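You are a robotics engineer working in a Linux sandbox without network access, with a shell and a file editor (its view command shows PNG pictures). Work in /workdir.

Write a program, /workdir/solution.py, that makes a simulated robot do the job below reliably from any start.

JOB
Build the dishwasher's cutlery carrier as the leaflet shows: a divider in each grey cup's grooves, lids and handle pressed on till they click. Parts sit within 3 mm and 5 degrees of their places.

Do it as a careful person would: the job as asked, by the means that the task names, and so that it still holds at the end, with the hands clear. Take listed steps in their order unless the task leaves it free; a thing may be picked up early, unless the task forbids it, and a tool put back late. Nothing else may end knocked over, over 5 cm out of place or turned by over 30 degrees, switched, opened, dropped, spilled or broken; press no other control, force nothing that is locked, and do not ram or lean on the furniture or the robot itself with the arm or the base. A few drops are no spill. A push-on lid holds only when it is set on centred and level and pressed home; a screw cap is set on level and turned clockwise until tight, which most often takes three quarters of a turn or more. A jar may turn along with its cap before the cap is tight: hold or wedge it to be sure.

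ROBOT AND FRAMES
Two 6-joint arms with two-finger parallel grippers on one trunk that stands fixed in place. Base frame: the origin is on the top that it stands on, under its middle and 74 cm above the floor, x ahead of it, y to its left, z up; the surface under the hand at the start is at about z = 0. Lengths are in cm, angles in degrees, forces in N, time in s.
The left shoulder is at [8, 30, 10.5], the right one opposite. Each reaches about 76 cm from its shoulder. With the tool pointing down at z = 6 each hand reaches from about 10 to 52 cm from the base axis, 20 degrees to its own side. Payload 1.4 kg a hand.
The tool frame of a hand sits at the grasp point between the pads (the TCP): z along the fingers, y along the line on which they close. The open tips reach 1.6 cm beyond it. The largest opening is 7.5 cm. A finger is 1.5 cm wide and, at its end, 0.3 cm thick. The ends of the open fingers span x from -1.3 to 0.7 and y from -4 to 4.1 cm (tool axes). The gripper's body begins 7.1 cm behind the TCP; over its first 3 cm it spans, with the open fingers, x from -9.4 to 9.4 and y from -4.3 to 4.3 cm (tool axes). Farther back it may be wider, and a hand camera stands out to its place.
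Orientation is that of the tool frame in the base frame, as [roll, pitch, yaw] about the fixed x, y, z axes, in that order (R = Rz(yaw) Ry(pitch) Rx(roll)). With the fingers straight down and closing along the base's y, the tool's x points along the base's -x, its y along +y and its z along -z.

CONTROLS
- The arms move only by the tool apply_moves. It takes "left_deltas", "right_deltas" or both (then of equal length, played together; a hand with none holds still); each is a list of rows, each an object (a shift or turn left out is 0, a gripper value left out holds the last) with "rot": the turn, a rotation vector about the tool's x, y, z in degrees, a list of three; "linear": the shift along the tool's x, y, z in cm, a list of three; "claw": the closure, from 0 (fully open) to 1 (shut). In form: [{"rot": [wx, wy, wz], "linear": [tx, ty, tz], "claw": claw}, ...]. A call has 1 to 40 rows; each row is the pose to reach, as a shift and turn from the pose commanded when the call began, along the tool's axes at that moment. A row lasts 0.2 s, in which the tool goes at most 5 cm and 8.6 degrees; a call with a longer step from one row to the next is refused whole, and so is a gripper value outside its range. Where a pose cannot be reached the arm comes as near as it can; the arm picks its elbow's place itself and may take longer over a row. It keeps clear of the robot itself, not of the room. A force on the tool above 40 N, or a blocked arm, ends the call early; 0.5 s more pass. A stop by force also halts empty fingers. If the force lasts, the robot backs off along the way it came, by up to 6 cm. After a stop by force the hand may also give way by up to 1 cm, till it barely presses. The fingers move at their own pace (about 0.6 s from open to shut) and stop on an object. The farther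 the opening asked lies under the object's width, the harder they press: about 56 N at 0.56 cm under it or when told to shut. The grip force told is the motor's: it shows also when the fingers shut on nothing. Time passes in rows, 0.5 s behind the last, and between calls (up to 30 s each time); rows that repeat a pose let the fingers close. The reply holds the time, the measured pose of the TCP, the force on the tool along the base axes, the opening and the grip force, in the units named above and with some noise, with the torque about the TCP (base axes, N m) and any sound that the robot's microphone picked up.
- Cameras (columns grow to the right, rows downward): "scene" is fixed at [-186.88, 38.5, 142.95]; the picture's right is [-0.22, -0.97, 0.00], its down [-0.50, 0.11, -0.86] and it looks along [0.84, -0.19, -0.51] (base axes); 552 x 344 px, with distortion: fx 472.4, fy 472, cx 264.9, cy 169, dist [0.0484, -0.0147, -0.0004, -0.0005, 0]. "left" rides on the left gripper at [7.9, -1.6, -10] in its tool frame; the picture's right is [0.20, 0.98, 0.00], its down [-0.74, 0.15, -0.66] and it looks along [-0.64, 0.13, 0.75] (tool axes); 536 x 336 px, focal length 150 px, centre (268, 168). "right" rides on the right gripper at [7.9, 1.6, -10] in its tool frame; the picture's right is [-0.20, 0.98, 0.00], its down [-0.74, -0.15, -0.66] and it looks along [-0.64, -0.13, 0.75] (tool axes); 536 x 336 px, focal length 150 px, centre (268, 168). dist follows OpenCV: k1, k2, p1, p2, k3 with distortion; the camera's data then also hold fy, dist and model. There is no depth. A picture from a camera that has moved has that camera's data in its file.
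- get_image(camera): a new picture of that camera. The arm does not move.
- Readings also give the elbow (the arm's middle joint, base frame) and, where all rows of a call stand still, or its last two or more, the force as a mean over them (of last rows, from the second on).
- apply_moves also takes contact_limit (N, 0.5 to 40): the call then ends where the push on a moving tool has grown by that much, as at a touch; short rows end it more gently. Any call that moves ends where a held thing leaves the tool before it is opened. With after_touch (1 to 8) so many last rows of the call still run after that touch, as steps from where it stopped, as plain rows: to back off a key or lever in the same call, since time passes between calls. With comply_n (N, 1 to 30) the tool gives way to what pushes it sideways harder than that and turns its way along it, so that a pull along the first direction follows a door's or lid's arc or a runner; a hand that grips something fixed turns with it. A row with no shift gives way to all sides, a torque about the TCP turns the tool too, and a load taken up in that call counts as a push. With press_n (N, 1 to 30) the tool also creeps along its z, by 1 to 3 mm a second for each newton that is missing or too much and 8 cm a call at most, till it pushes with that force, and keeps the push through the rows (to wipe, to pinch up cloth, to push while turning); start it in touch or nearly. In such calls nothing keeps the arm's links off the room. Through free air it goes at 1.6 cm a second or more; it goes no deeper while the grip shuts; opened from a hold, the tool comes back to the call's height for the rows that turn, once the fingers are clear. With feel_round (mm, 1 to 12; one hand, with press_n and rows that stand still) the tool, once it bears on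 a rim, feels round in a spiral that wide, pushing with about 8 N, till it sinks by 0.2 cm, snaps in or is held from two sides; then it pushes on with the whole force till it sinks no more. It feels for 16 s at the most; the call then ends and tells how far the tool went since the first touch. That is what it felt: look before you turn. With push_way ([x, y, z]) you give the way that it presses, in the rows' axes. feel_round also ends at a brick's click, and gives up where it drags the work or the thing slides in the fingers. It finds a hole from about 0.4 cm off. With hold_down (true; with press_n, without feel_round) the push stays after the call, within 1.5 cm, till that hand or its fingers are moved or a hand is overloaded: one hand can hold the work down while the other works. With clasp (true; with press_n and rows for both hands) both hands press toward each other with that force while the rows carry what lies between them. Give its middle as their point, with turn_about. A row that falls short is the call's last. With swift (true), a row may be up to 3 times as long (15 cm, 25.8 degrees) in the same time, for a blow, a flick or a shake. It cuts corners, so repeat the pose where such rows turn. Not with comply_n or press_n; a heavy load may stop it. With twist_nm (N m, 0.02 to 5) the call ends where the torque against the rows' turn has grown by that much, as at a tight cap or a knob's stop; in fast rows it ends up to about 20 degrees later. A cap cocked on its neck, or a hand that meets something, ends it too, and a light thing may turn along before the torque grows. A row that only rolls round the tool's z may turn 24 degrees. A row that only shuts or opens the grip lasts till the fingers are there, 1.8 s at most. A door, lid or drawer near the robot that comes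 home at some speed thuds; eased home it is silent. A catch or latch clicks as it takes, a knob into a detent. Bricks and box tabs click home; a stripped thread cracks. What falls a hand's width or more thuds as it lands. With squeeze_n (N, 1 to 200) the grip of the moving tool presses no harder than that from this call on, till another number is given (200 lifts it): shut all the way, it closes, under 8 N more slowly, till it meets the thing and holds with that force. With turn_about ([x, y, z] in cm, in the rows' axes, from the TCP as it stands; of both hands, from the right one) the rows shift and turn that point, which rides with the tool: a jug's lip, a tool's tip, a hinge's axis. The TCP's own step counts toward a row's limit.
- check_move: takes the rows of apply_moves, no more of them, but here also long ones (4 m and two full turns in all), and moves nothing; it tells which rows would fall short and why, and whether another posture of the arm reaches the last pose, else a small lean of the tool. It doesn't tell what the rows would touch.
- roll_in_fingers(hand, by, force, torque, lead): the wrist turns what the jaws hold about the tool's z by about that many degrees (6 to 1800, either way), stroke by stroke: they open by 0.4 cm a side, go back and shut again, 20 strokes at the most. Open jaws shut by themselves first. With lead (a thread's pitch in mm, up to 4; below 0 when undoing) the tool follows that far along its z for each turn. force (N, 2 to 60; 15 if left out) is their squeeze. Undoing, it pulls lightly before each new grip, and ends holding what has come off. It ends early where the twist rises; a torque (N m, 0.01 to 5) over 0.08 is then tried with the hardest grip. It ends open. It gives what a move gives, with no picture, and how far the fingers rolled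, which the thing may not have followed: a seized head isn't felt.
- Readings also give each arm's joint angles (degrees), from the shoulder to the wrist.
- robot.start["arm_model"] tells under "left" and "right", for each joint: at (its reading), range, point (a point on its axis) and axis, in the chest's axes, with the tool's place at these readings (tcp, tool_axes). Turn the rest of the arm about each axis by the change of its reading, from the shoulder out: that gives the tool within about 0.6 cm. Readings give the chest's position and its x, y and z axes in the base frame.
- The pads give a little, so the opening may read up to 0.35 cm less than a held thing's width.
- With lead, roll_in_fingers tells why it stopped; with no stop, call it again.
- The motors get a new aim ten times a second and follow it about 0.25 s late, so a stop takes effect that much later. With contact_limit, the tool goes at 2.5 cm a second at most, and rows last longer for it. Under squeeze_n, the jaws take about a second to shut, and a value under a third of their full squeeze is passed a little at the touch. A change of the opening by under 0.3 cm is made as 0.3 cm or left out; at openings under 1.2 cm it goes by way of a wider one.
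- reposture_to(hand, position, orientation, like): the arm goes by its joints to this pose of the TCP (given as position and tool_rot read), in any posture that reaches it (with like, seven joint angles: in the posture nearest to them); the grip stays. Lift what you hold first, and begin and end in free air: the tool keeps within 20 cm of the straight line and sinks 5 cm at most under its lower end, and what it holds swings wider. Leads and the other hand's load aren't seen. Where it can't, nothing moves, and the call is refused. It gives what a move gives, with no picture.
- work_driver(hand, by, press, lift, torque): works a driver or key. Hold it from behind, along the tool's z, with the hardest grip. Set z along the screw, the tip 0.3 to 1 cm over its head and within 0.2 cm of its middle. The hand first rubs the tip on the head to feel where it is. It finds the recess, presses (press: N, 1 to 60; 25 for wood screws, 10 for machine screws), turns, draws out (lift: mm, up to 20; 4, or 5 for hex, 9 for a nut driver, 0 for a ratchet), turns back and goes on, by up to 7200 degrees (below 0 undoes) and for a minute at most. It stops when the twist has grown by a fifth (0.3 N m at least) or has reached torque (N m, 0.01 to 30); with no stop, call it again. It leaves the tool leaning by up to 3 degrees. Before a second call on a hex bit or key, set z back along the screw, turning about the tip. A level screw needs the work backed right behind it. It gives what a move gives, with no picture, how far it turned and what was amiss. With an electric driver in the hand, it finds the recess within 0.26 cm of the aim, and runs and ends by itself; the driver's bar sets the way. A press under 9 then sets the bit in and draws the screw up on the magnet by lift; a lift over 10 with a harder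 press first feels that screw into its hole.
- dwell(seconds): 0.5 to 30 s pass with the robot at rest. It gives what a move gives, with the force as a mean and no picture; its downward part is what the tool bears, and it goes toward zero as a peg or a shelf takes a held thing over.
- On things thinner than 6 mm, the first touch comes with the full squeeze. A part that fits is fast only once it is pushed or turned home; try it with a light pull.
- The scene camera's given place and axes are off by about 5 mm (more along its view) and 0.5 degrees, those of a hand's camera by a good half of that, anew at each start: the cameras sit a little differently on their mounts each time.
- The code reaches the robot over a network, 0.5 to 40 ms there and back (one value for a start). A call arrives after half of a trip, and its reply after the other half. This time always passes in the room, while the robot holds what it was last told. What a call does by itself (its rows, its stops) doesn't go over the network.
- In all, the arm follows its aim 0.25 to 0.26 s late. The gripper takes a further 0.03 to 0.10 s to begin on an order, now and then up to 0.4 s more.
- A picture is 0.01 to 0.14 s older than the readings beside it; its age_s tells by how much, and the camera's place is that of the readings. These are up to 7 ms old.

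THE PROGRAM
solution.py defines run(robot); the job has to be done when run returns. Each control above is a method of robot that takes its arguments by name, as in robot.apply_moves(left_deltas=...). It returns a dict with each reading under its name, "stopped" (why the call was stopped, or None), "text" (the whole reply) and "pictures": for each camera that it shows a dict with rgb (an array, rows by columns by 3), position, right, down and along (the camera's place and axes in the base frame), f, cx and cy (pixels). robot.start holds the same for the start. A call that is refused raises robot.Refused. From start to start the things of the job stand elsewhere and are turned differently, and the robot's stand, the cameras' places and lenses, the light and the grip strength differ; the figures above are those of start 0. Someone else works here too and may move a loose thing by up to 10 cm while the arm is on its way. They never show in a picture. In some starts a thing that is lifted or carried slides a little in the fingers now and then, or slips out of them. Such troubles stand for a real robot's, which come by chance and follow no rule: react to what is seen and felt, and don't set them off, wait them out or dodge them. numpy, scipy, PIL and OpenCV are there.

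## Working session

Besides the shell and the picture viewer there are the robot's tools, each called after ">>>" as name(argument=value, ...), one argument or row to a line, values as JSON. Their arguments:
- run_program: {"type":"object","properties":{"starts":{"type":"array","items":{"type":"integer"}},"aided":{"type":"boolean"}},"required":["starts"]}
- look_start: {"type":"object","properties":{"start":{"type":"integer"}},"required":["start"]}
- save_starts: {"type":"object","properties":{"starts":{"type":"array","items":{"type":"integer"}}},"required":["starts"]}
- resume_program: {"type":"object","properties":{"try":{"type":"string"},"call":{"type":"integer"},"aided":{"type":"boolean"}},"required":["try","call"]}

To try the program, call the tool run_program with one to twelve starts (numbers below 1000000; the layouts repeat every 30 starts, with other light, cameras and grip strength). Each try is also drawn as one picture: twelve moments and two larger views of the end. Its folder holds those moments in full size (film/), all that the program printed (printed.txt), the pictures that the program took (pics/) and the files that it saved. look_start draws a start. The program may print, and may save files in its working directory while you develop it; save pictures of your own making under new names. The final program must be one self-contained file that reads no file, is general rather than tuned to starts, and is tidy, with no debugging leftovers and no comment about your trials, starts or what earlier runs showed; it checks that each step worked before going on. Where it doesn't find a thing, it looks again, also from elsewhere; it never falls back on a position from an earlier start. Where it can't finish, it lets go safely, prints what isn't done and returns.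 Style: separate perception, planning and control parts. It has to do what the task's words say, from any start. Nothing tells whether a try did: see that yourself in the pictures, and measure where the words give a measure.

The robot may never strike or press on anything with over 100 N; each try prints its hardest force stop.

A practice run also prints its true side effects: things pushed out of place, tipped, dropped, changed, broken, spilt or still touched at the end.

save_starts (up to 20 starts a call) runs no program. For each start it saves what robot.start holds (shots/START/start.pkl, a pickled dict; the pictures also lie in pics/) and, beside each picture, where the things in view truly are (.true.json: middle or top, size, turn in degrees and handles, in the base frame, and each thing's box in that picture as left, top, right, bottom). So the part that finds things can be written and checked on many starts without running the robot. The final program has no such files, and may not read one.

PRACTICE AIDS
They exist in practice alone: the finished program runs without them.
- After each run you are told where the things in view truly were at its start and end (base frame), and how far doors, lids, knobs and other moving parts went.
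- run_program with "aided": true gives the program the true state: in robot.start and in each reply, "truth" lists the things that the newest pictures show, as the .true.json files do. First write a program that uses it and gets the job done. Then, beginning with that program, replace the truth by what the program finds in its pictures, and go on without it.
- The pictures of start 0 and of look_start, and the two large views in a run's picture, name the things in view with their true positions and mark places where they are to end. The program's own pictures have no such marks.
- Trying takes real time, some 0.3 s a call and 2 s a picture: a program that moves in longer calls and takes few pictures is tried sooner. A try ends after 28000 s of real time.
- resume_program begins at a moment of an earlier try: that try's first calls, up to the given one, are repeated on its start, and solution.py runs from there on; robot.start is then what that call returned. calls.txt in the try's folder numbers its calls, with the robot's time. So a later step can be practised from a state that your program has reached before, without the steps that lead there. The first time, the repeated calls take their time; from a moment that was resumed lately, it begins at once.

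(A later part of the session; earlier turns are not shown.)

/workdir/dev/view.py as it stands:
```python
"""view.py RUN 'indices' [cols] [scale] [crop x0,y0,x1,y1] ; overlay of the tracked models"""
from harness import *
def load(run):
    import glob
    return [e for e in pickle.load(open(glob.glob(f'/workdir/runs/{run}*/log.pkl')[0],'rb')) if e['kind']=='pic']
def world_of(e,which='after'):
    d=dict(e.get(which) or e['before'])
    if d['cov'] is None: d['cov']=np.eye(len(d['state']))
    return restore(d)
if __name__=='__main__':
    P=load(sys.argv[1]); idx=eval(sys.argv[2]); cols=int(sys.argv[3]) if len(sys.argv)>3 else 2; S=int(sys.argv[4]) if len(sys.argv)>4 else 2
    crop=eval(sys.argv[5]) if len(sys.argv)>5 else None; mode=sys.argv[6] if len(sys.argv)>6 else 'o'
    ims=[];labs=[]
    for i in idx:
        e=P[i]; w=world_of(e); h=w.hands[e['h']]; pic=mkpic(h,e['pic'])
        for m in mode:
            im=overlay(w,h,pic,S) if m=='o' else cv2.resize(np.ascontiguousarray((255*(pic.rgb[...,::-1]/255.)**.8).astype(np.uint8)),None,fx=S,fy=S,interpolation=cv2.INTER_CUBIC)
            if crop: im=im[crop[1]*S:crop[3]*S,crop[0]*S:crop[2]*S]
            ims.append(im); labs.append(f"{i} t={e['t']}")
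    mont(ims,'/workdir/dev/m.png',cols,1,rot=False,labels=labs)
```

>>> run_program(
  starts=[0,4,14,18],
  aided=true,
)

```text
start 0: the program ran to its end; ended at 38 s after 22 calls; force stops 0; side effects: none; picture: runs/007_start0/film.png
truly, at the start (base frame, cm): carrier frame middle [20.3, -8.7, 1.8], turned -86.0 degrees; cutlery cup middle [7.6, 9.5, 5.0], turned -107.0 degrees; divider middle [26.8, -32.7, 5.7], turned 1.0 degrees; cutlery cup middle [35.9, 23.6, 5.0], turned 95.0 degrees; divider middle [34.6, -32.6, 5.7], turned 1.0 degrees; cutlery cup middle [17.6, 25.2, 5.0], turned 44.0 degrees; divider middle [42.4, -32.5, 5.7], turned 1.0 degrees; small-parts cup middle [38.3, 12.2, 5.0], turned 118.0 degrees; slotted lid middle [32.6, -23.2, 1.3], turned -93.0 degrees; slotted lid middle [38.0, -6.2, 1.3], turned -104.0 degrees; slotted lid middle [34.7, -15.1, 1.3], turned -92.0 degrees; mesh lid middle [35.9, 2.7, 1.3], turned -87.0 degrees; carrier handle middle [30.7, -42.8, 10.1], turned -4.0 degrees; divider stand middle [34.6, -32.6, 1.5], turned 1.0 degrees; hot handle middle [33.9, 34.0, 1.3], turned -70.0 degrees; dome nut middle [41.4, 39.0, 1.1], turned -90.0 degrees
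truly, at the end (base frame, cm): carrier frame middle [20.3, -8.7, 1.8], turned -86.0 degrees; cutlery cup middle [7.6, 9.5, 5.0], turned -107.0 degrees; divider middle [26.8, -32.7, 5.7], turned 1.0 degrees; cutlery cup middle [35.9, 23.6, 5.0], turned 95.0 degrees; divider middle [34.6, -32.6, 5.7], turned 1.0 degrees; cutlery cup middle [17.6, 25.2, 5.0], turned 44.0 degrees; divider middle [42.4, -32.5, 5.7], turned 1.0 degrees; small-parts cup middle [38.3, 12.2, 5.0], turned 118.0 degrees; slotted lid middle [32.6, -23.2, 1.3], turned -93.0 degrees; slotted lid middle [38.0, -6.2, 1.3], turned -104.0 degrees; slotted lid middle [34.7, -15.1, 1.3], turned -92.0 degrees; mesh lid middle [35.9, 2.7, 1.3], turned -87.0 degrees; carrier handle middle [30.7, -42.8, 10.1], turned -4.0 degrees; bell cover middle [24.9, 35.0, 1.4], turned -90.0 degrees; bell cover middle [24.9, 43.5, 1.4], turned -90.0 degrees; bonnet nut middle [17.4, 35.0, 0.8], turned -90.0 degrees
ile "/workdir/dev/prog.py", line 1045, in take
    arm.travel(arm.joints_for(raised(part.pose() @ grip.pose, 4.5)), grip.opening)
    ~~~~~~~~~~^^^^^^^^^^^^^^^^^^^^^^^^^^^^^^^^^^^^^^^^^^^^^^^^^^^^^^^^^^^^^^^^^^^^
  File "/workdir/dev/prog.py", line 930, in travel
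    corners = Room(self.world, self.hand).route(self.hand.joints, goal, max(self.hand.opening, opening or 0),
                                                load, self.world.rng)
  File "/workdir/dev/prog.py", line 798, in route
    raise Setback(f"no free way for the {self.hand.side} arm")
prog.Setback: no free way for the left arm

calls 22 sim 38.4 real 52 cpu 3

start 4: the program ran to its end; ended at 48 s after 31 calls; force stops 0; side effects: cb cup2 is still touched; picture: runs/007_start4/film.png
truly, at the start (base frame, cm): carrier frame middle [17.1, -2.6, 1.8], turned 113.0 degrees; cutlery cup middle [15.6, 19.9, 5.0], turned 24.0 degrees; divider middle [26.0, -23.3, 5.7], turned 14.0 degrees; cutlery cup middle [40.4, 33.5, 5.0], turned -98.0 degrees; divider middle [33.5, -21.4, 5.7], turned 13.0 degrees; cutlery cup middle [27.8, 28.5, 5.0], turned -135.0 degrees; divider middle [41.1, -19.3, 5.7], turned 13.0 degrees; small-parts cup middle [42.7, 22.7, 5.0], turned -177.0 degrees; slotted lid middle [33.3, -10.8, 1.3], turned -74.0 degrees; slotted lid middle [41.3, 4.2, 1.3], turned -98.0 degrees; slotted lid middle [41.3, -3.6, 1.3], turned -110.0 degrees; mesh lid middle [38.0, 12.3, 1.3], turned -78.0 degrees; carrier handle middle [37.6, -32.2, 10.2], turned 23.0 degrees; divider stand middle [33.6, -21.3, 1.5], turned 13.0 degrees; handle stand middle [37.3, -31.6, 1.7], turned 23.0 degrees; hot handle middle [38.9, 44.0, 1.3], turned -70.0 degrees
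truly, at the end (base frame, cm): carrier frame middle [17.1, -2.6, 1.8], turned 113.0 degrees; cutlery cup middle [15.6, 19.9, 5.0], turned 24.0 degrees; divider middle [26.0, -23.3, 5.7], turned 14.0 degrees; cutlery cup middle [40.4, 33.5, 5.0], turned -98.0 degrees; divider middle [33.5, -21.4, 5.7], turned 13.0 degrees; cutlery cup middle [27.7, 28.6, 7.8], turned -134.0 degrees; divider middle [41.1, -19.3, 5.7], turned 13.0 degrees; small-parts cup middle [42.7, 22.7, 5.0], turned -177.0 degrees; slotted lid middle [33.3, -10.8, 1.3], turned -74.0 degrees; slotted lid middle [41.3, 4.2, 1.3], turned -98.0 degrees; slotted lid middle [41.3, -3.6, 1.3], turned -110.0 degrees; mesh lid middle [38.0, 12.3, 1.3], turned -78.0 degrees; carrier handle middle [37.3, -31.6, 10.1], turned 23.0 degrees; bonnet nut middle [22.4, 45.0, 0.8], turned -90.0 degrees; bell cover middle [29.9, 45.0, 1.4], turned -90.0 degrees; hot handle middle [38.9, 44.0, 1.3], turned -70.0 degrees
move.flip)
    ~~~~~~~~~^^^^^^^^^^^^^^^^^^^^^^^^^^^^
  File "/workdir/dev/prog.py", line 1069, in seat
    arm.travel(arm.joints_for(tool(seat.depth + 1.8)))
    ~~~~~~~~~~^^^^^^^^^^^^^^^^^^^^^^^^^^^^^^^^^^^^^^^^
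  File "/workdir/dev/prog.py", line 930, in travel
    corners = Room(self.world, self.hand).route(self.hand.joints, goal, max(self.hand.opening, opening or 0),
                                                load, self.world.rng)
  File "/workdir/dev/prog.py", line 798, in route
    raise Setback(f"no free way for the {self.hand.side} arm")
prog.Setback: no free way for the left arm

calls 31 sim 47.6 real 67 cpu 4

start 14: the program ran to its end; ended at 38 s after 22 calls; force stops 0; side effects: none; picture: runs/007_start14/film.png
truly, at the start (base frame, cm): carrier frame middle [22.9, -12.8, 1.8], turned 62.0 degrees; cutlery cup middle [27.7, 15.8, 5.0], turned 173.0 degrees; divider middle [28.5, -34.7, 5.7], turned 2.0 degrees; cutlery cup middle [40.7, 22.4, 5.0], turned -87.0 degrees; divider middle [36.3, -34.4, 5.7], turned 2.0 degrees; cutlery cup middle [15.4, 20.5, 5.0], turned -166.0 degrees; divider middle [44.1, -34.1, 5.7], turned 2.0 degrees; small-parts cup middle [42.4, 12.6, 5.0], turned 110.0 degrees; slotted lid middle [41.6, -24.4, 1.3], turned -82.0 degrees; slotted lid middle [43.2, -6.2, 1.3], turned -86.0 degrees; slotted lid middle [42.5, -15.6, 1.3], turned -85.0 degrees; mesh lid middle [41.1, 1.6, 1.3], turned -89.0 degrees; carrier handle middle [33.3, -45.1, 10.1], turned 3.0 degrees; bell cover middle [29.9, 35.0, 1.4], turned -90.0 degrees; divider stand middle [36.3, -34.4, 1.5], turned 2.0 degrees; hot handle middle [38.9, 34.0, 1.3], turned -70.0 degrees
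truly, at the end (base frame, cm): carrier frame middle [22.9, -12.8, 1.8], turned 62.0 degrees; cutlery cup middle [27.7, 15.8, 5.0], turned 173.0 degrees; divider middle [28.5, -34.7, 5.7], turned 2.0 degrees; cutlery cup middle [40.7, 22.4, 5.0], turned -87.0 degrees; divider middle [36.3, -34.4, 5.7], turned 2.0 degrees; cutlery cup middle [15.4, 20.5, 5.0], turned -166.0 degrees; divider middle [44.1, -34.1, 5.7], turned 2.0 degrees; small-parts cup middle [42.4, 12.6, 5.0], turned 110.0 degrees; slotted lid middle [41.6, -24.4, 1.3], turned -82.0 degrees; slotted lid middle [43.2, -6.2, 1.3], turned -86.0 degrees; slotted lid middle [42.5, -15.6, 1.3], turned -85.0 degrees; mesh lid middle [41.1, 1.6, 1.3], turned -89.0 degrees; carrier handle middle [33.3, -45.1, 10.1], turned 3.0 degrees; bell cover middle [29.9, 43.5, 1.4], turned -90.0 degrees; handle stand middle [33.3, -45.1, 1.7], turned 3.0 degrees; divider stand middle [36.3, -34.4, 1.5], turned 2.0 degrees
ile "/workdir/dev/prog.py", line 1045, in take
    arm.travel(arm.joints_for(raised(part.pose() @ grip.pose, 4.5)), grip.opening)
    ~~~~~~~~~~^^^^^^^^^^^^^^^^^^^^^^^^^^^^^^^^^^^^^^^^^^^^^^^^^^^^^^^^^^^^^^^^^^^^
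  File "/workdir/dev/prog.py", line 930, in travel
    corners = Room(self.world, self.hand).route(self.hand.joints, goal, max(self.hand.opening, opening or 0),
                                                load, self.world.rng)
  File "/workdir/dev/prog.py", line 798, in route
    raise Setback(f"no free way for the {self.hand.side} arm")
prog.Setback: no free way for the left arm

calls 22 sim 38.2 real 48 cpu 3

start 18: the program ran to its end; ended at 95 s after 75 calls; force stops 0; side effects: none; picture: runs/007_start18/film.png
truly, at the start (base frame, cm): carrier frame middle [26.8, 0.7, 1.8], turned -85.0 degrees; cutlery cup middle [13.3, 4.2, 5.0], turned -137.0 degrees; divider middle [24.6, -22.7, 5.7], turned -1.0 degrees; cutlery cup middle [29.7, 34.8, 5.0], turned 169.0 degrees; divider middle [32.4, -22.8, 5.7], turned -1.0 degrees; cutlery cup middle [9.8, 15.9, 5.0], turned 127.0 degrees; divider middle [40.2, -22.9, 5.7], turned -1.0 degrees; small-parts cup middle [37.2, 23.4, 5.0], turned -124.0 degrees; slotted lid middle [40.0, -14.4, 1.3], turned -83.0 degrees; slotted lid middle [42.6, 3.8, 1.3], turned -81.0 degrees; slotted lid middle [40.1, -5.4, 1.3], turned -95.0 degrees; mesh lid middle [42.6, 13.3, 1.3], turned -91.0 degrees; carrier handle middle [27.0, -33.0, 10.1], turned 10.0 degrees; divider stand middle [32.4, -22.8, 1.5], turned -1.0 degrees; handle stand middle [27.1, -33.1, 1.7], turned 10.0 degrees; hot handle middle [38.9, 44.0, 1.3], turned -70.0 degrees
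truly, at the end (base frame, cm): carrier frame middle [26.8, 0.7, 1.8], turned -85.0 degrees; cutlery cup middle [25.9, 10.0, 5.4], turned -84.0 degrees; divider middle [24.6, -22.7, 5.7], turned -1.0 degrees; cutlery cup middle [26.0, 3.7, 6.5], turned 95.0 degrees; divider middle [32.4, -22.8, 5.7], turned -1.0 degrees; cutlery cup middle [9.8, 15.9, 5.0], turned 127.0 degrees; divider middle [40.2, -22.9, 5.7], turned -1.0 degrees; small-parts cup middle [37.2, 23.4, 5.0], turned -124.0 degrees; slotted lid middle [40.0, -14.4, 1.3], turned -83.0 degrees; slotted lid middle [42.6, 3.8, 1.3], turned -81.0 degrees; slotted lid middle [40.1, -5.4, 1.3], turned -95.0 degrees; mesh lid middle [42.6, 13.3, 1.3], turned -91.0 degrees; carrier handle middle [27.0, -33.2, 10.1], turned 10.0 degrees; filter housing middle [25.4, -52.0, 6.0], turned -90.0 degrees; filter housing middle [15.4, -52.0, 6.0], turned -90.0 degrees; handle stand middle [27.1, -33.1, 1.7], turned 10.0 degrees
calls 75 sim 94.9 real 159 cpu 8
```

```bash
cd /workdir; cat runs/007_start18/trace.txt | cut -c1-260
```

```text
   #1 t=3.2 l rows=13 {} [26.04 29.62 26.03] F [-0.2  1.  -1.6] w 7.49 left joints allow a turn about the tool's z of: [130.0, -130.0]
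   #2 t=6.4 r rows=13 {} [ 26.18 -30.03  26.01] F [ 0.8 -0.3  0.1] w 7.49 right joints allow a turn about the tool's z of: [130.0, -130.0]
   #3 t=8.9 l rows=10 {} [20.1  44.11 25.95] F [-0.5 -1.1 -1.5] w 7.49 left joints allow a turn about the tool's z of: [130.0, -130.0]
  pic0 #4 t=8.9 l jump 0.00 0.00  others 0.61 0.00 0.00 0.00 0.00 0.00
   #5 t=11.5 l rows=10 {} [25.92 29.98 26.03] F [-0.1  0.  -0.1] w 7.49 left joints allow a turn about the tool's z of: [130.0, -130.0]
  pic1 #6 t=11.5 l jump 0.91 3.09  others 0.50 0.52 0.66 0.60 0.58 0.53
   #7 t=14.3 l rows=10 {} [20.08 15.9  26.  ] F [ 0.9  1.2 -0.8] w 7.49 left joints allow a turn about the tool's z of: [130.0, -130.0]
  pic2 #8 t=14.3 l jump 0.70 0.52  others 0.41 0.64 0.43 0.57 0.62 0.74
   #9 t=16.9 l rows=9 {} [ 7.85 10.27 25.98] F [ 0.5  1.2 -2.2] w 7.49 left joints allow a turn about the tool's z of: [130.0, -130.0]
  pic3 #10 t=16.9 l jump 0.12 0.29  others 0.52 0.58 0.59 0.67 0.62 0.55
   #11 t=21.2 l rows=18 {} [24.11 38.38 25.93] F [ 0.1 -0.3  1.3] w 7.49 left joints allow a turn about the tool's z of: [130.0, -130.0]
   #12 t=24.5 r rows=13 {} [ 12.78 -48.55  25.93] F [ 0.9  0.4 -1.1] w 7.49 right joints allow a turn about the tool's z of: [130.0, -130.0]
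  pic4 #13 t=24.5 r jump 0.00 0.00  others 0.00 0.00 0.00 0.00 0.00 0.00
   #14 t=26.8 r rows=9 {} [ 23.47 -40.08  25.81] F [ 0.  -0.5 -1. ] w 7.49 right joints allow a turn about the tool's z of: [130.0, -130.0]
  pic5 #15 t=26.8 r jump 1.32 1.77  others 0.66 0.50 0.36 0.37 0.00 0.00
   #16 t=29.2 r rows=9 {} [ 25.81 -26.41  25.95] F [-0.5  0.  -1.5] w 7.49 right joints allow a turn about the tool's z of: [130.0, -130.0]
  pic6 #17 t=29.2 r jump 1.27 1.80  others 0.58 0.46 0.42 0.46 0.55 0.62
   #18 t=31.7 r rows=9 {} [ 18.7 -14.9  25.9] F [-0.4  0.2  0.1] w 7.49 right joints allow a turn about the tool's z of: [130.0, -130.0]
  pic7 #19 t=31.7 r jump 0.76 2.51  others 0.38 0.53 0.56 0.54 0.23 0.74
   #20 t=34.1 r rows=8 {} [  7.69 -10.32  25.93] F [ 1.  -0.1 -0.5] w 7.49 right joints allow a turn about the tool's z of: [130.0, -130.0]
  pic8 #21 t=34.1 r jump 0.36 1.31  others 0.44 0.49 0.43 0.59 0.57 0.42
   #22 t=38.5 r rows=18 {} [ 24.11 -38.43  26.  ] F [-0.6  0.7 -1.4] w 7.49 right joints allow a turn about the tool's z of: [130.0, -130.0]
CHECKPOINT 22 
[38.5 #22] grey cup left pitch 17 cost 1.76
   #23 t=42.2 l rows=14 {} [14.79  7.35 14.3 ] F [ 0.6 -0.2 -0.4] w 2.57 left joints allow a turn about the tool's z of: [150.0, -100.0]
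  pic9 #24 t=42.2 l jump 0.31 0.50  grey_cup0:0.56/299/0.97 e=[0.07 0.19 0.02] -0.1 tilt 0.0/0 others 0.58 0.44 0.71 0.76 0.62
   #25 t=44.0 l rows=5 {} [15.12  7.1  12.19] F [-0.7  0.2 -0.1] w 2.57 left joints allow a turn about the tool's z of: [150.0, -100.0]
  pic10 #26 t=44.0 l jump 0.09 0.21  grey_cup0:0.56/324/0.96 e=[0.07 0.16 0.02] -0.0 tilt 0.0/0 others 0.59 0.46 0.73 0.50 0.59
   #27 t=45.8 l rows=5 {} [15.22  7.08  9.53] F [-0.7  0.5  0.4] w 2.57 left joints allow a turn about the tool's z of: [150.0, -100.0]
  pic11 #28 t=45.8 l jump 0.02 0.15  grey_cup0:0.54/354/0.93 e=[0.06 0.14 0.  ] 0.0 tilt 0.0/0 others 0.60 0.47 0.75 0.60 0.56
   #29 t=47.4 l rows=1 {'squeeze_n': 40} [15.22  7.    9.42] F [0.5 0.  0.3] w 0.53 left joints allow a turn about the tool's z of: [150.0, -100.0]
[47.4 #29] width 0.53
   #30 t=49.1 l rows=6 {} [15.17  7.08 12.31] F [ 0.3  0.9 -1.2] w 0.53 left joints allow a turn about the tool's z of: [150.0, -100.0]
  pic12 #31 t=49.1 l jump 0.05 0.06  grey_cup0:0.54/382/0.73 e=[ 0.07  0.04 -0.14] 0.2 tilt 0.9/0 others 0.58 0.48 0.74 0.55 0.59
   #32 t=52.4 l rows=12 {} [25.22 12.82 13.96] F [-0.3  0.1 -0.8] w 0.53 left joints allow a turn about the tool's z of: [180.0, -70.0]
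  pic13 #33 t=52.4 l jump 0.28 0.51  grey_cup0:0.58/379/0.73 e=[ 0.04  0.   -0.02] -0.2 tilt 0.6/1 frame0:0.61/363/0.52 BAD e=[0.08 0.07 0.  ] 0.2 tilt 0.0/0 others 0.57 0.60 0.00 0.54
   #34 t=54.1 l rows=5 {} [25.39 13.3  12.44] F [-0.2 -1.1  0.2] w 0.53 left joints allow a turn about the tool's z of: [180.0, -70.0]
   #35 t=55.1 l rows=2 {} [25.35 12.9  12.68] F [ 0.  -0.3 -1.2] w 0.53 left joints allow a turn about the tool's z of: [180.0, -70.0]
   #36 t=56.0 l rows=2 {} [25.6  13.17 12.66] F [-0.6 -0.1 -1. ] w 0.53 left joints allow a turn about the tool's z of: [180.0, -70.0]
   #37 t=56.9 l rows=2 {} [25.45 13.05 12.71] F [ 1.2 -0.9  0.2] w 0.53 left joints allow a turn about the tool's z of: [180.0, -70.0]
  pic14 #38 t=56.9 l jump 0.10 0.23  grey_cup0:0.59/385/0.73 e=[ 0.05  0.07 -0.02] 0.3 tilt 0.2/0 frame0:0.60/380/0.51 e=[0.08 0.06 0.01] 0.2 tilt 0.0/0 others 0.57 0.62 0.00 0.58
   #39 t=58.1 l rows=2 {} [25.47 13.04 12.39] F [-0.6  1.  -0.4] w 0.53 left joints allow a turn about the tool's z of: [180.0, -70.0]
   #40 t=59.0 l rows=2 {} [25.48 13.04 12.38] F [ 0.4 -0.8 -0.3] w 0.53 left joints allow a turn about the tool's z of: [180.0, -70.0]
   #41 t=59.9 l rows=2 {} [25.42 13.   12.32] F [ 0.8 -1.2 -0.7] w 0.53 left joints allow a turn about the tool's z of: [180.0, -70.0]
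  pic15 #42 t=59.9 l jump 0.05 0.07  grey_cup0:0.60/384/0.73 e=[ 0.07 -0.04 -0.  ] 0.3 tilt 0.2/0 frame0:0.61/396/0.51 e=[0.08 0.06 0.01] 0.2 tilt 0.0/0 others 0.56 0.61 0.80 0.57
   #43 t=62.0 l rows=6 {'contact_limit': 8} [25.29 12.87 11.5 ] F [-0.1 -0.3  0.6] w 0.53 left joints allow a turn about the tool's z of: [180.0, -70.0]
  pic16 #44 t=62.0 l jump 0.02 0.06  grey_cup0:0.59/379/0.66 e=[ 0.12  0.04 -0.02] 0.2 tilt 0.1/0 frame0:0.59/394/0.49 e=[0.07 0.06 0.01] 0.2 tilt 0.0/0 others 0.57 0.60 0.63 0.57
   #45 t=64.0 l rows=6 {'contact_limit': 12} [25.38 12.92  9.64] F [ 0.7 -1.2  3.8] w 0.53 left joints allow a turn about the tool's z of: [180.0, -70.0]
  pic17 #46 t=64.0 l jump 0.06 0.27  grey_cup0:0.58/378/0.63 e=[0.04 0.08 0.04] 0.1 tilt 0.3/0 frame0:0.55/421/0.51 e=[0.07 0.06 0.02] 0.2 tilt 0.0/0 others 0.57 0.59 0.48 0.56
[64.0 #46] left to go [ 0.06 -0.09  0.08]
   #47 t=65.3 l rows=2 {} [25.41 12.97  9.53] F [1.4 0.3 0.6] w 2.61 left joints allow a turn about the tool's z of: [180.0, -70.0]
   #48 t=67.2 l rows=7 {} [25.49 12.92 13.61] F [-0.1 -0.3 -0.1] w 2.61 left joints allow a turn about the tool's z of: [180.0, -70.0]
  pic18 #49 t=67.2 l jump 0.06 0.14  grey_cup0:0.55/297/0.88 e=[ 0.1   0.09 -0.03] 0.2 tilt 0.0/0 others 0.61 0.57 0.62 0.55 0.57
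[67.2 #49] grey cup left pitch 17 cost 1.93
   #50 t=69.8 l rows=8 {} [28.74 30.27 13.83] F [ 1.  -0.2  0.7] w 2.61 left joints allow a turn about the tool's z of: [110.0, -140.0]
  pic19 #51 t=69.8 l jump 0.06 0.31  grey_cup1:0.58/265/0.98 e=[ 0.13  0.03 -0.01] -0.2 tilt 0.0/0 others 0.57 0.60 0.49 0.64 0.58
   #52 t=71.5 l rows=5 {} [28.68 30.29 11.94] F [ 1.1 -0.1  1.1] w 2.61 left joints allow a turn about the tool's z of: [110.0, -140.0]
  pic20 #53 t=71.5 l jump 0.05 0.09  grey_cup1:0.57/291/0.95 e=[ 0.12  0.03 -0.01] -0.2 tilt 0.0/0 others 0.56 0.60 0.48 0.64 0.56
   #54 t=73.3 l rows=5 {} [28.66 30.25  9.17] F [-0.4  0.9  0.9] w 2.61 left joints allow a turn about the tool's z of: [110.0, -140.0]
  pic21 #55 t=73.3 l jump 0.04 0.08  grey_cup1:0.58/325/0.90 e=[ 0.12  0.03 -0.01] -0.3 tilt 0.0/0 others 0.60 0.58 0.48 0.59 0.57
   #56 t=75.0 l rows=1 {'squeeze_n': 40} [28.62 30.23  9.06] F [-0.2  0.7  0.7] w 0.23 left joints allow a turn about the tool's z of: [110.0, -140.0]
[75.0 #56] width 0.23
   #57 t=76.7 l rows=6 {} [28.61 30.17 12.02] F [-1.   1.  -1.7] w 0.23 left joints allow a turn about the tool's z of: [110.0, -140.0]
  pic22 #58 t=76.7 l jump 0.04 0.15  grey_cup1:0.59/325/0.76 e=[ 0.19  0.03 -0.01] -0.0 tilt 0.6/0 others 0.56 0.56 0.47 0.64 0.55
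   #59 t=82.2 l rows=22 {} [22.12  4.79 14.02] F [-0.6  0.9 -1. ] w 0.23 left joints allow a turn about the tool's z of: [90.0, -150.0]
  pic23 #60 t=82.2 l jump 0.12 0.60  grey_cup1:0.55/285/0.62 e=[-0.15 -0.24 -0.18] -1.4 tilt 0.2/0 frame0:0.50/124/0.25 e=[0.03 0.07 0.02] 0.3 tilt 0.0/0 others 0.28 0.57 0.00 0.67
   #61 t=83.7 l rows=4 {} [22.27  4.7  12.72] F [ 0.3  0.9 -1.2] w 0.23 left joints allow a turn about the tool's z of: [90.0, -150.0]
  pic24 #62 t=83.7 l jump 0.03 0.05  grey_cup1:0.53/276/0.61 e=[-0.07 -0.22 -0.16] -0.8 tilt 0.4/0 frame0:0.44/145/0.25 BAD e=[0.03 0.07 0.02] 0.3 tilt 0.0/0 others 0.33 0.55 0.64 0.00
   #63 t=84.8 l rows=2 {} [22.14  4.62 12.54] F [-0.5  0.3 -0.2] w 0.23 left joints allow a turn about the tool's z of: [90.0, -150.0]
   #64 t=85.7 l rows=2 {} [22.28  4.72 12.38] F [ 1.7 -0.9 -0.2] w 0.23 left joints allow a turn about the tool's z of: [90.0, -150.0]
   #65 t=86.6 l rows=2 {} [22.07  4.61 12.44] F [ 0.2  0.1 -1.5] w 0.23 left joints allow a turn about the tool's z of: [90.0, -150.0]
   #66 t=87.6 l rows=2 {} [22.36  4.62 12.57] F [-0.2  0.2  0.5] w 0.23 left joints allow a turn about the tool's z of: [90.0, -150.0]
   #67 t=88.5 l rows=2 {} [22.24  4.54 12.58] F [ 0.9 -1.4  0.2] w 0.23 left joints allow a turn about the tool's z of: [90.0, -150.0]
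  pic25 #68 t=88.5 l jump 0.02 0.04  grey_cup1:0.52/280/0.61 e=[-0.08 -0.28 -0.08] -1.5 tilt 0.1/1 frame0:0.47/136/0.24 e=[0.03 0.07 0.02] 0.3 tilt 0.0/0 others 0.30 0.59 0.64 0.00
   #69 t=90.2 l rows=5 {'contact_limit': 8} [22.24  4.63 12.  ] F [-0.5 -0.8  3.9] w 0.23 left joints allow a turn about the tool's z of: [90.0, -150.0]
  pic26 #70 t=90.2 l jump 0.04 0.12  grey_cup1:0.54/273/0.60 e=[-0.08 -0.24 -0.22] -0.7 tilt 0.9/1 frame0:0.50/149/0.25 e=[0.04 0.07 0.02] 0.3 tilt 0.0/0 others 0.31 0.55 0.00 0.58
   #71 t=91.9 l rows=6 {'contact_limit': 12} [22.1   4.67 12.04] F [ 1.1 -1.5  2.6] w 0.23 left joints allow a turn about the tool's z of: [90.0, -150.0] | stopped in row 5 (left hand): the force on the tool changed by as much as was asked; the commanded pose 
  pic27 #72 t=91.9 l jump 0.03 0.08  grey_cup1:0.55/274/0.55 e=[-0.12 -0.21 -0.14] -1.3 tilt 1.2/2 frame0:0.50/152/0.25 e=[0.04 0.07 0.02] 0.3 tilt 0.0/0 others 0.30 0.56 0.57 0.00
[91.9 #72] left to go [ 0.04 -0.12  2.39]
   #73 t=93.2 l rows=2 {} [22.15  4.6  11.79] F [ 0.1  0.6 -0.9] w 2.61 left joints allow a turn about the tool's z of: [90.0, -150.0]
   #74 t=94.9 l rows=6 {} [22.34  4.51 15.63] F [-0.4  0.9 -0.6] w 2.61 left joints allow a turn about the tool's z of: [90.0, -150.0]
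  pic28 #75 t=94.9 l jump 0.18 0.32  grey_cup1:0.33/204/0.75 BAD e=[ 0.56  0.16 -1.13] 0.3 tilt 0.0/17 others 0.34 0.53 0.51 0.69 0.49
```

View /workdir/runs/007_start18/film.png

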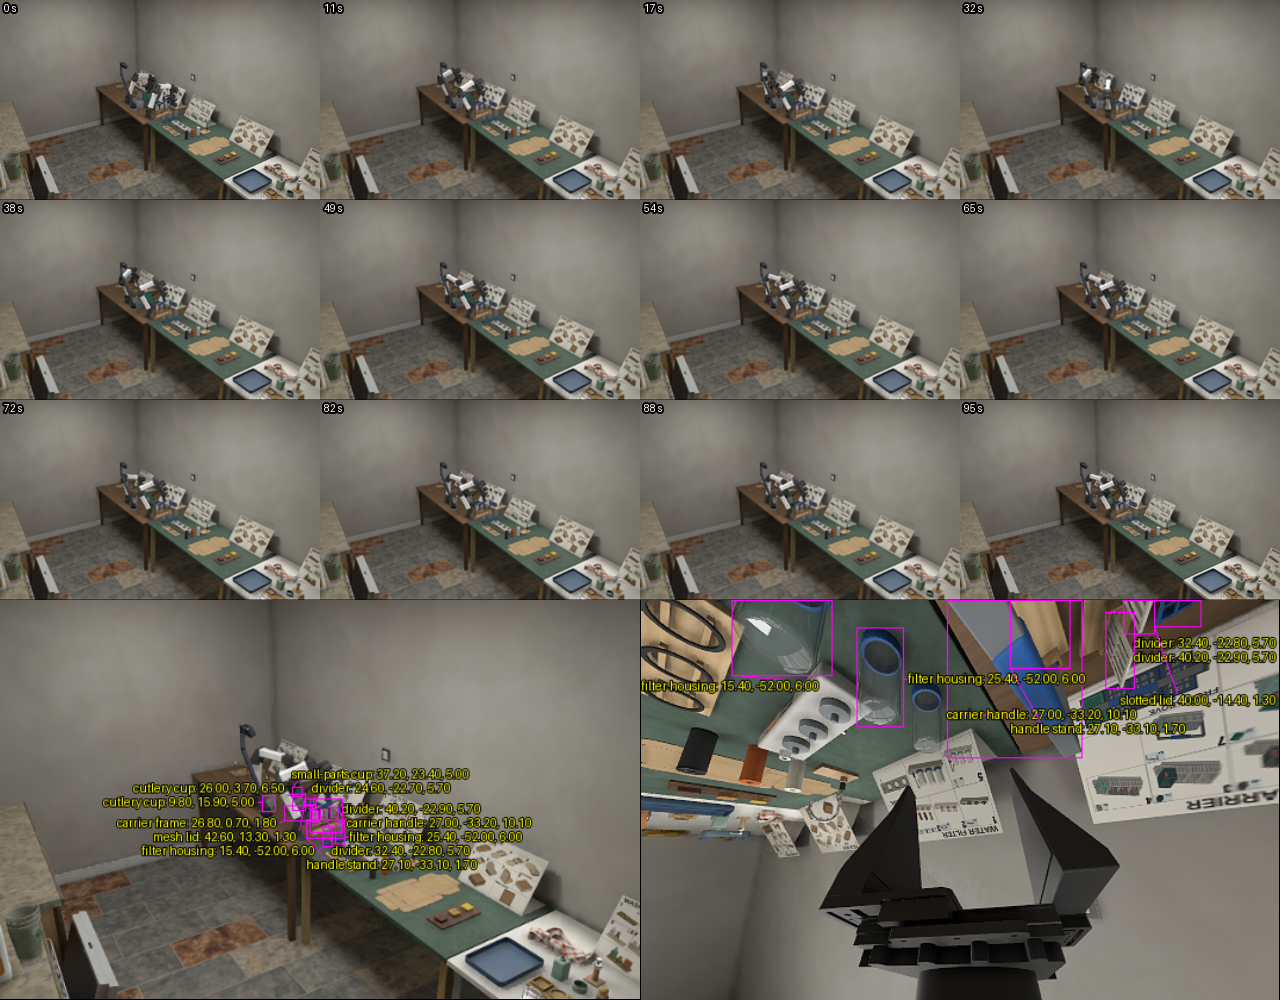

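```bash
cd /workdir/dev; python3 view.py 007_start18 '[11,15,25]' 2 3 '(110,0,440,230)' ro
```

```text
(no output)
```

View /workdir/dev/m.png

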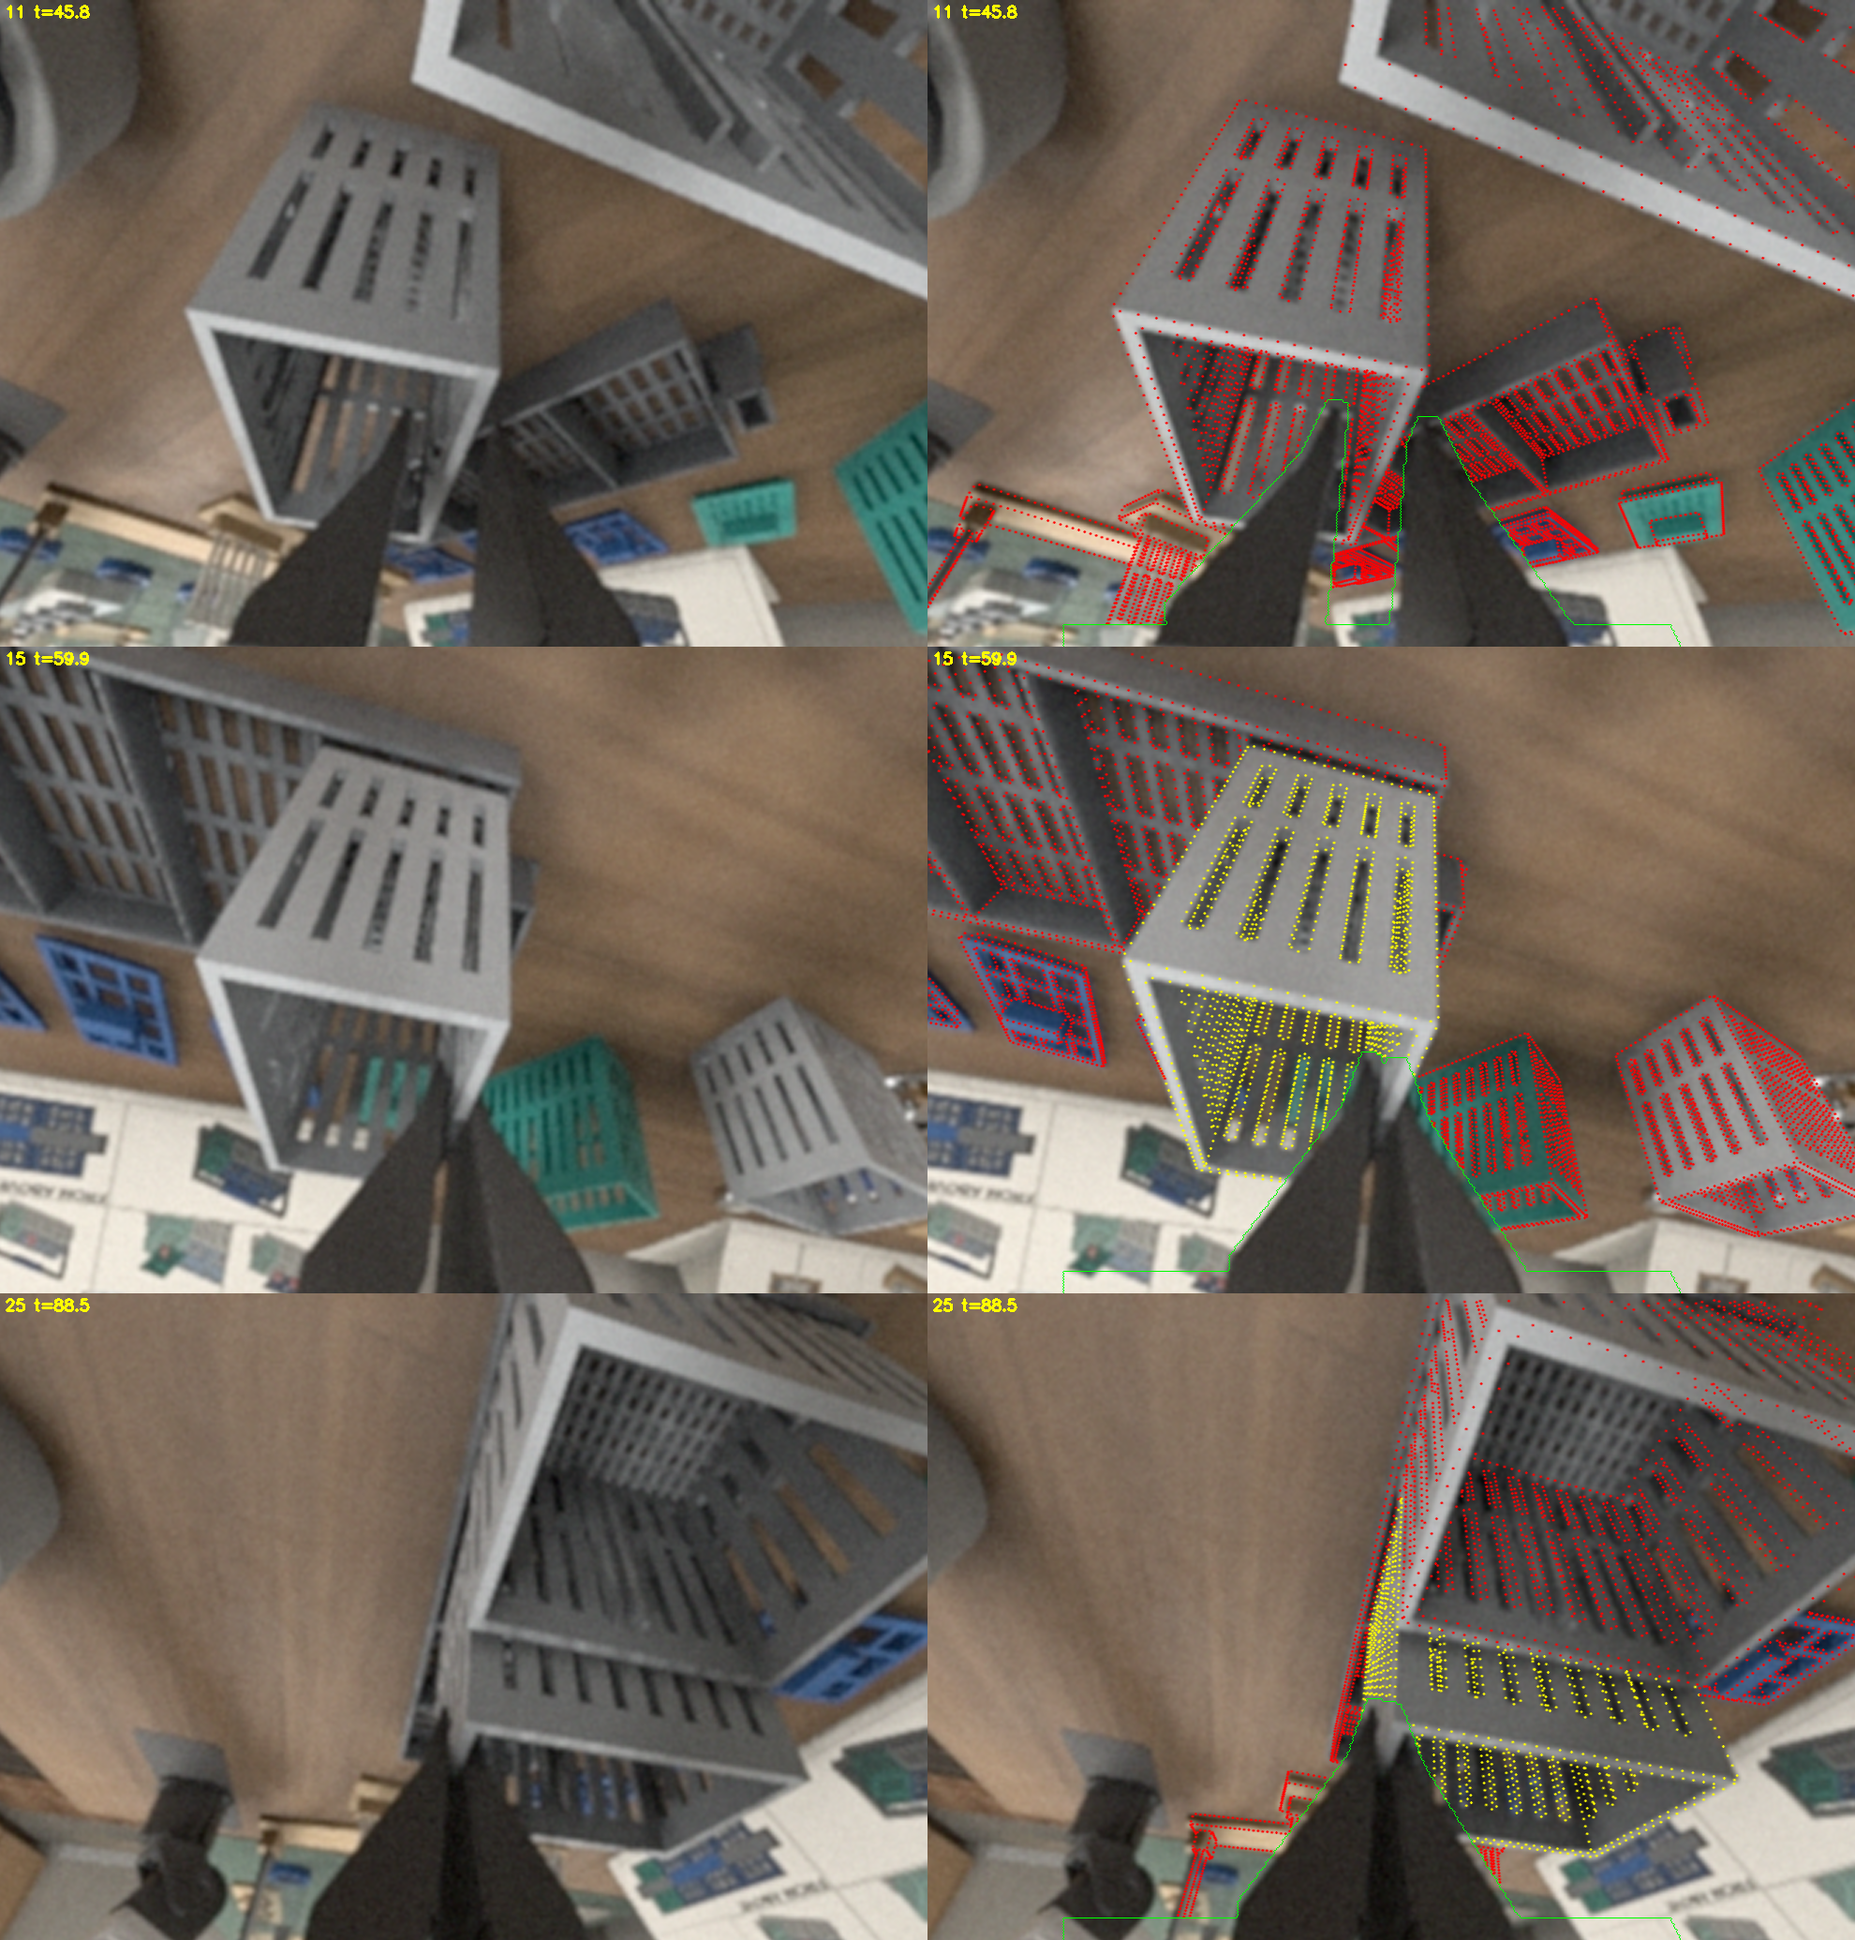

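```bash
cd /workdir/dev; python3 view.py 007_start18 '[9,10,11,12,23,28]' 3 2 'None' r; cp m.png m1.png; python3 view.py 007_start18 '[10,11,12,28]' 2 5 '(280,0,470,130)' r
```

```text
(no output)
```

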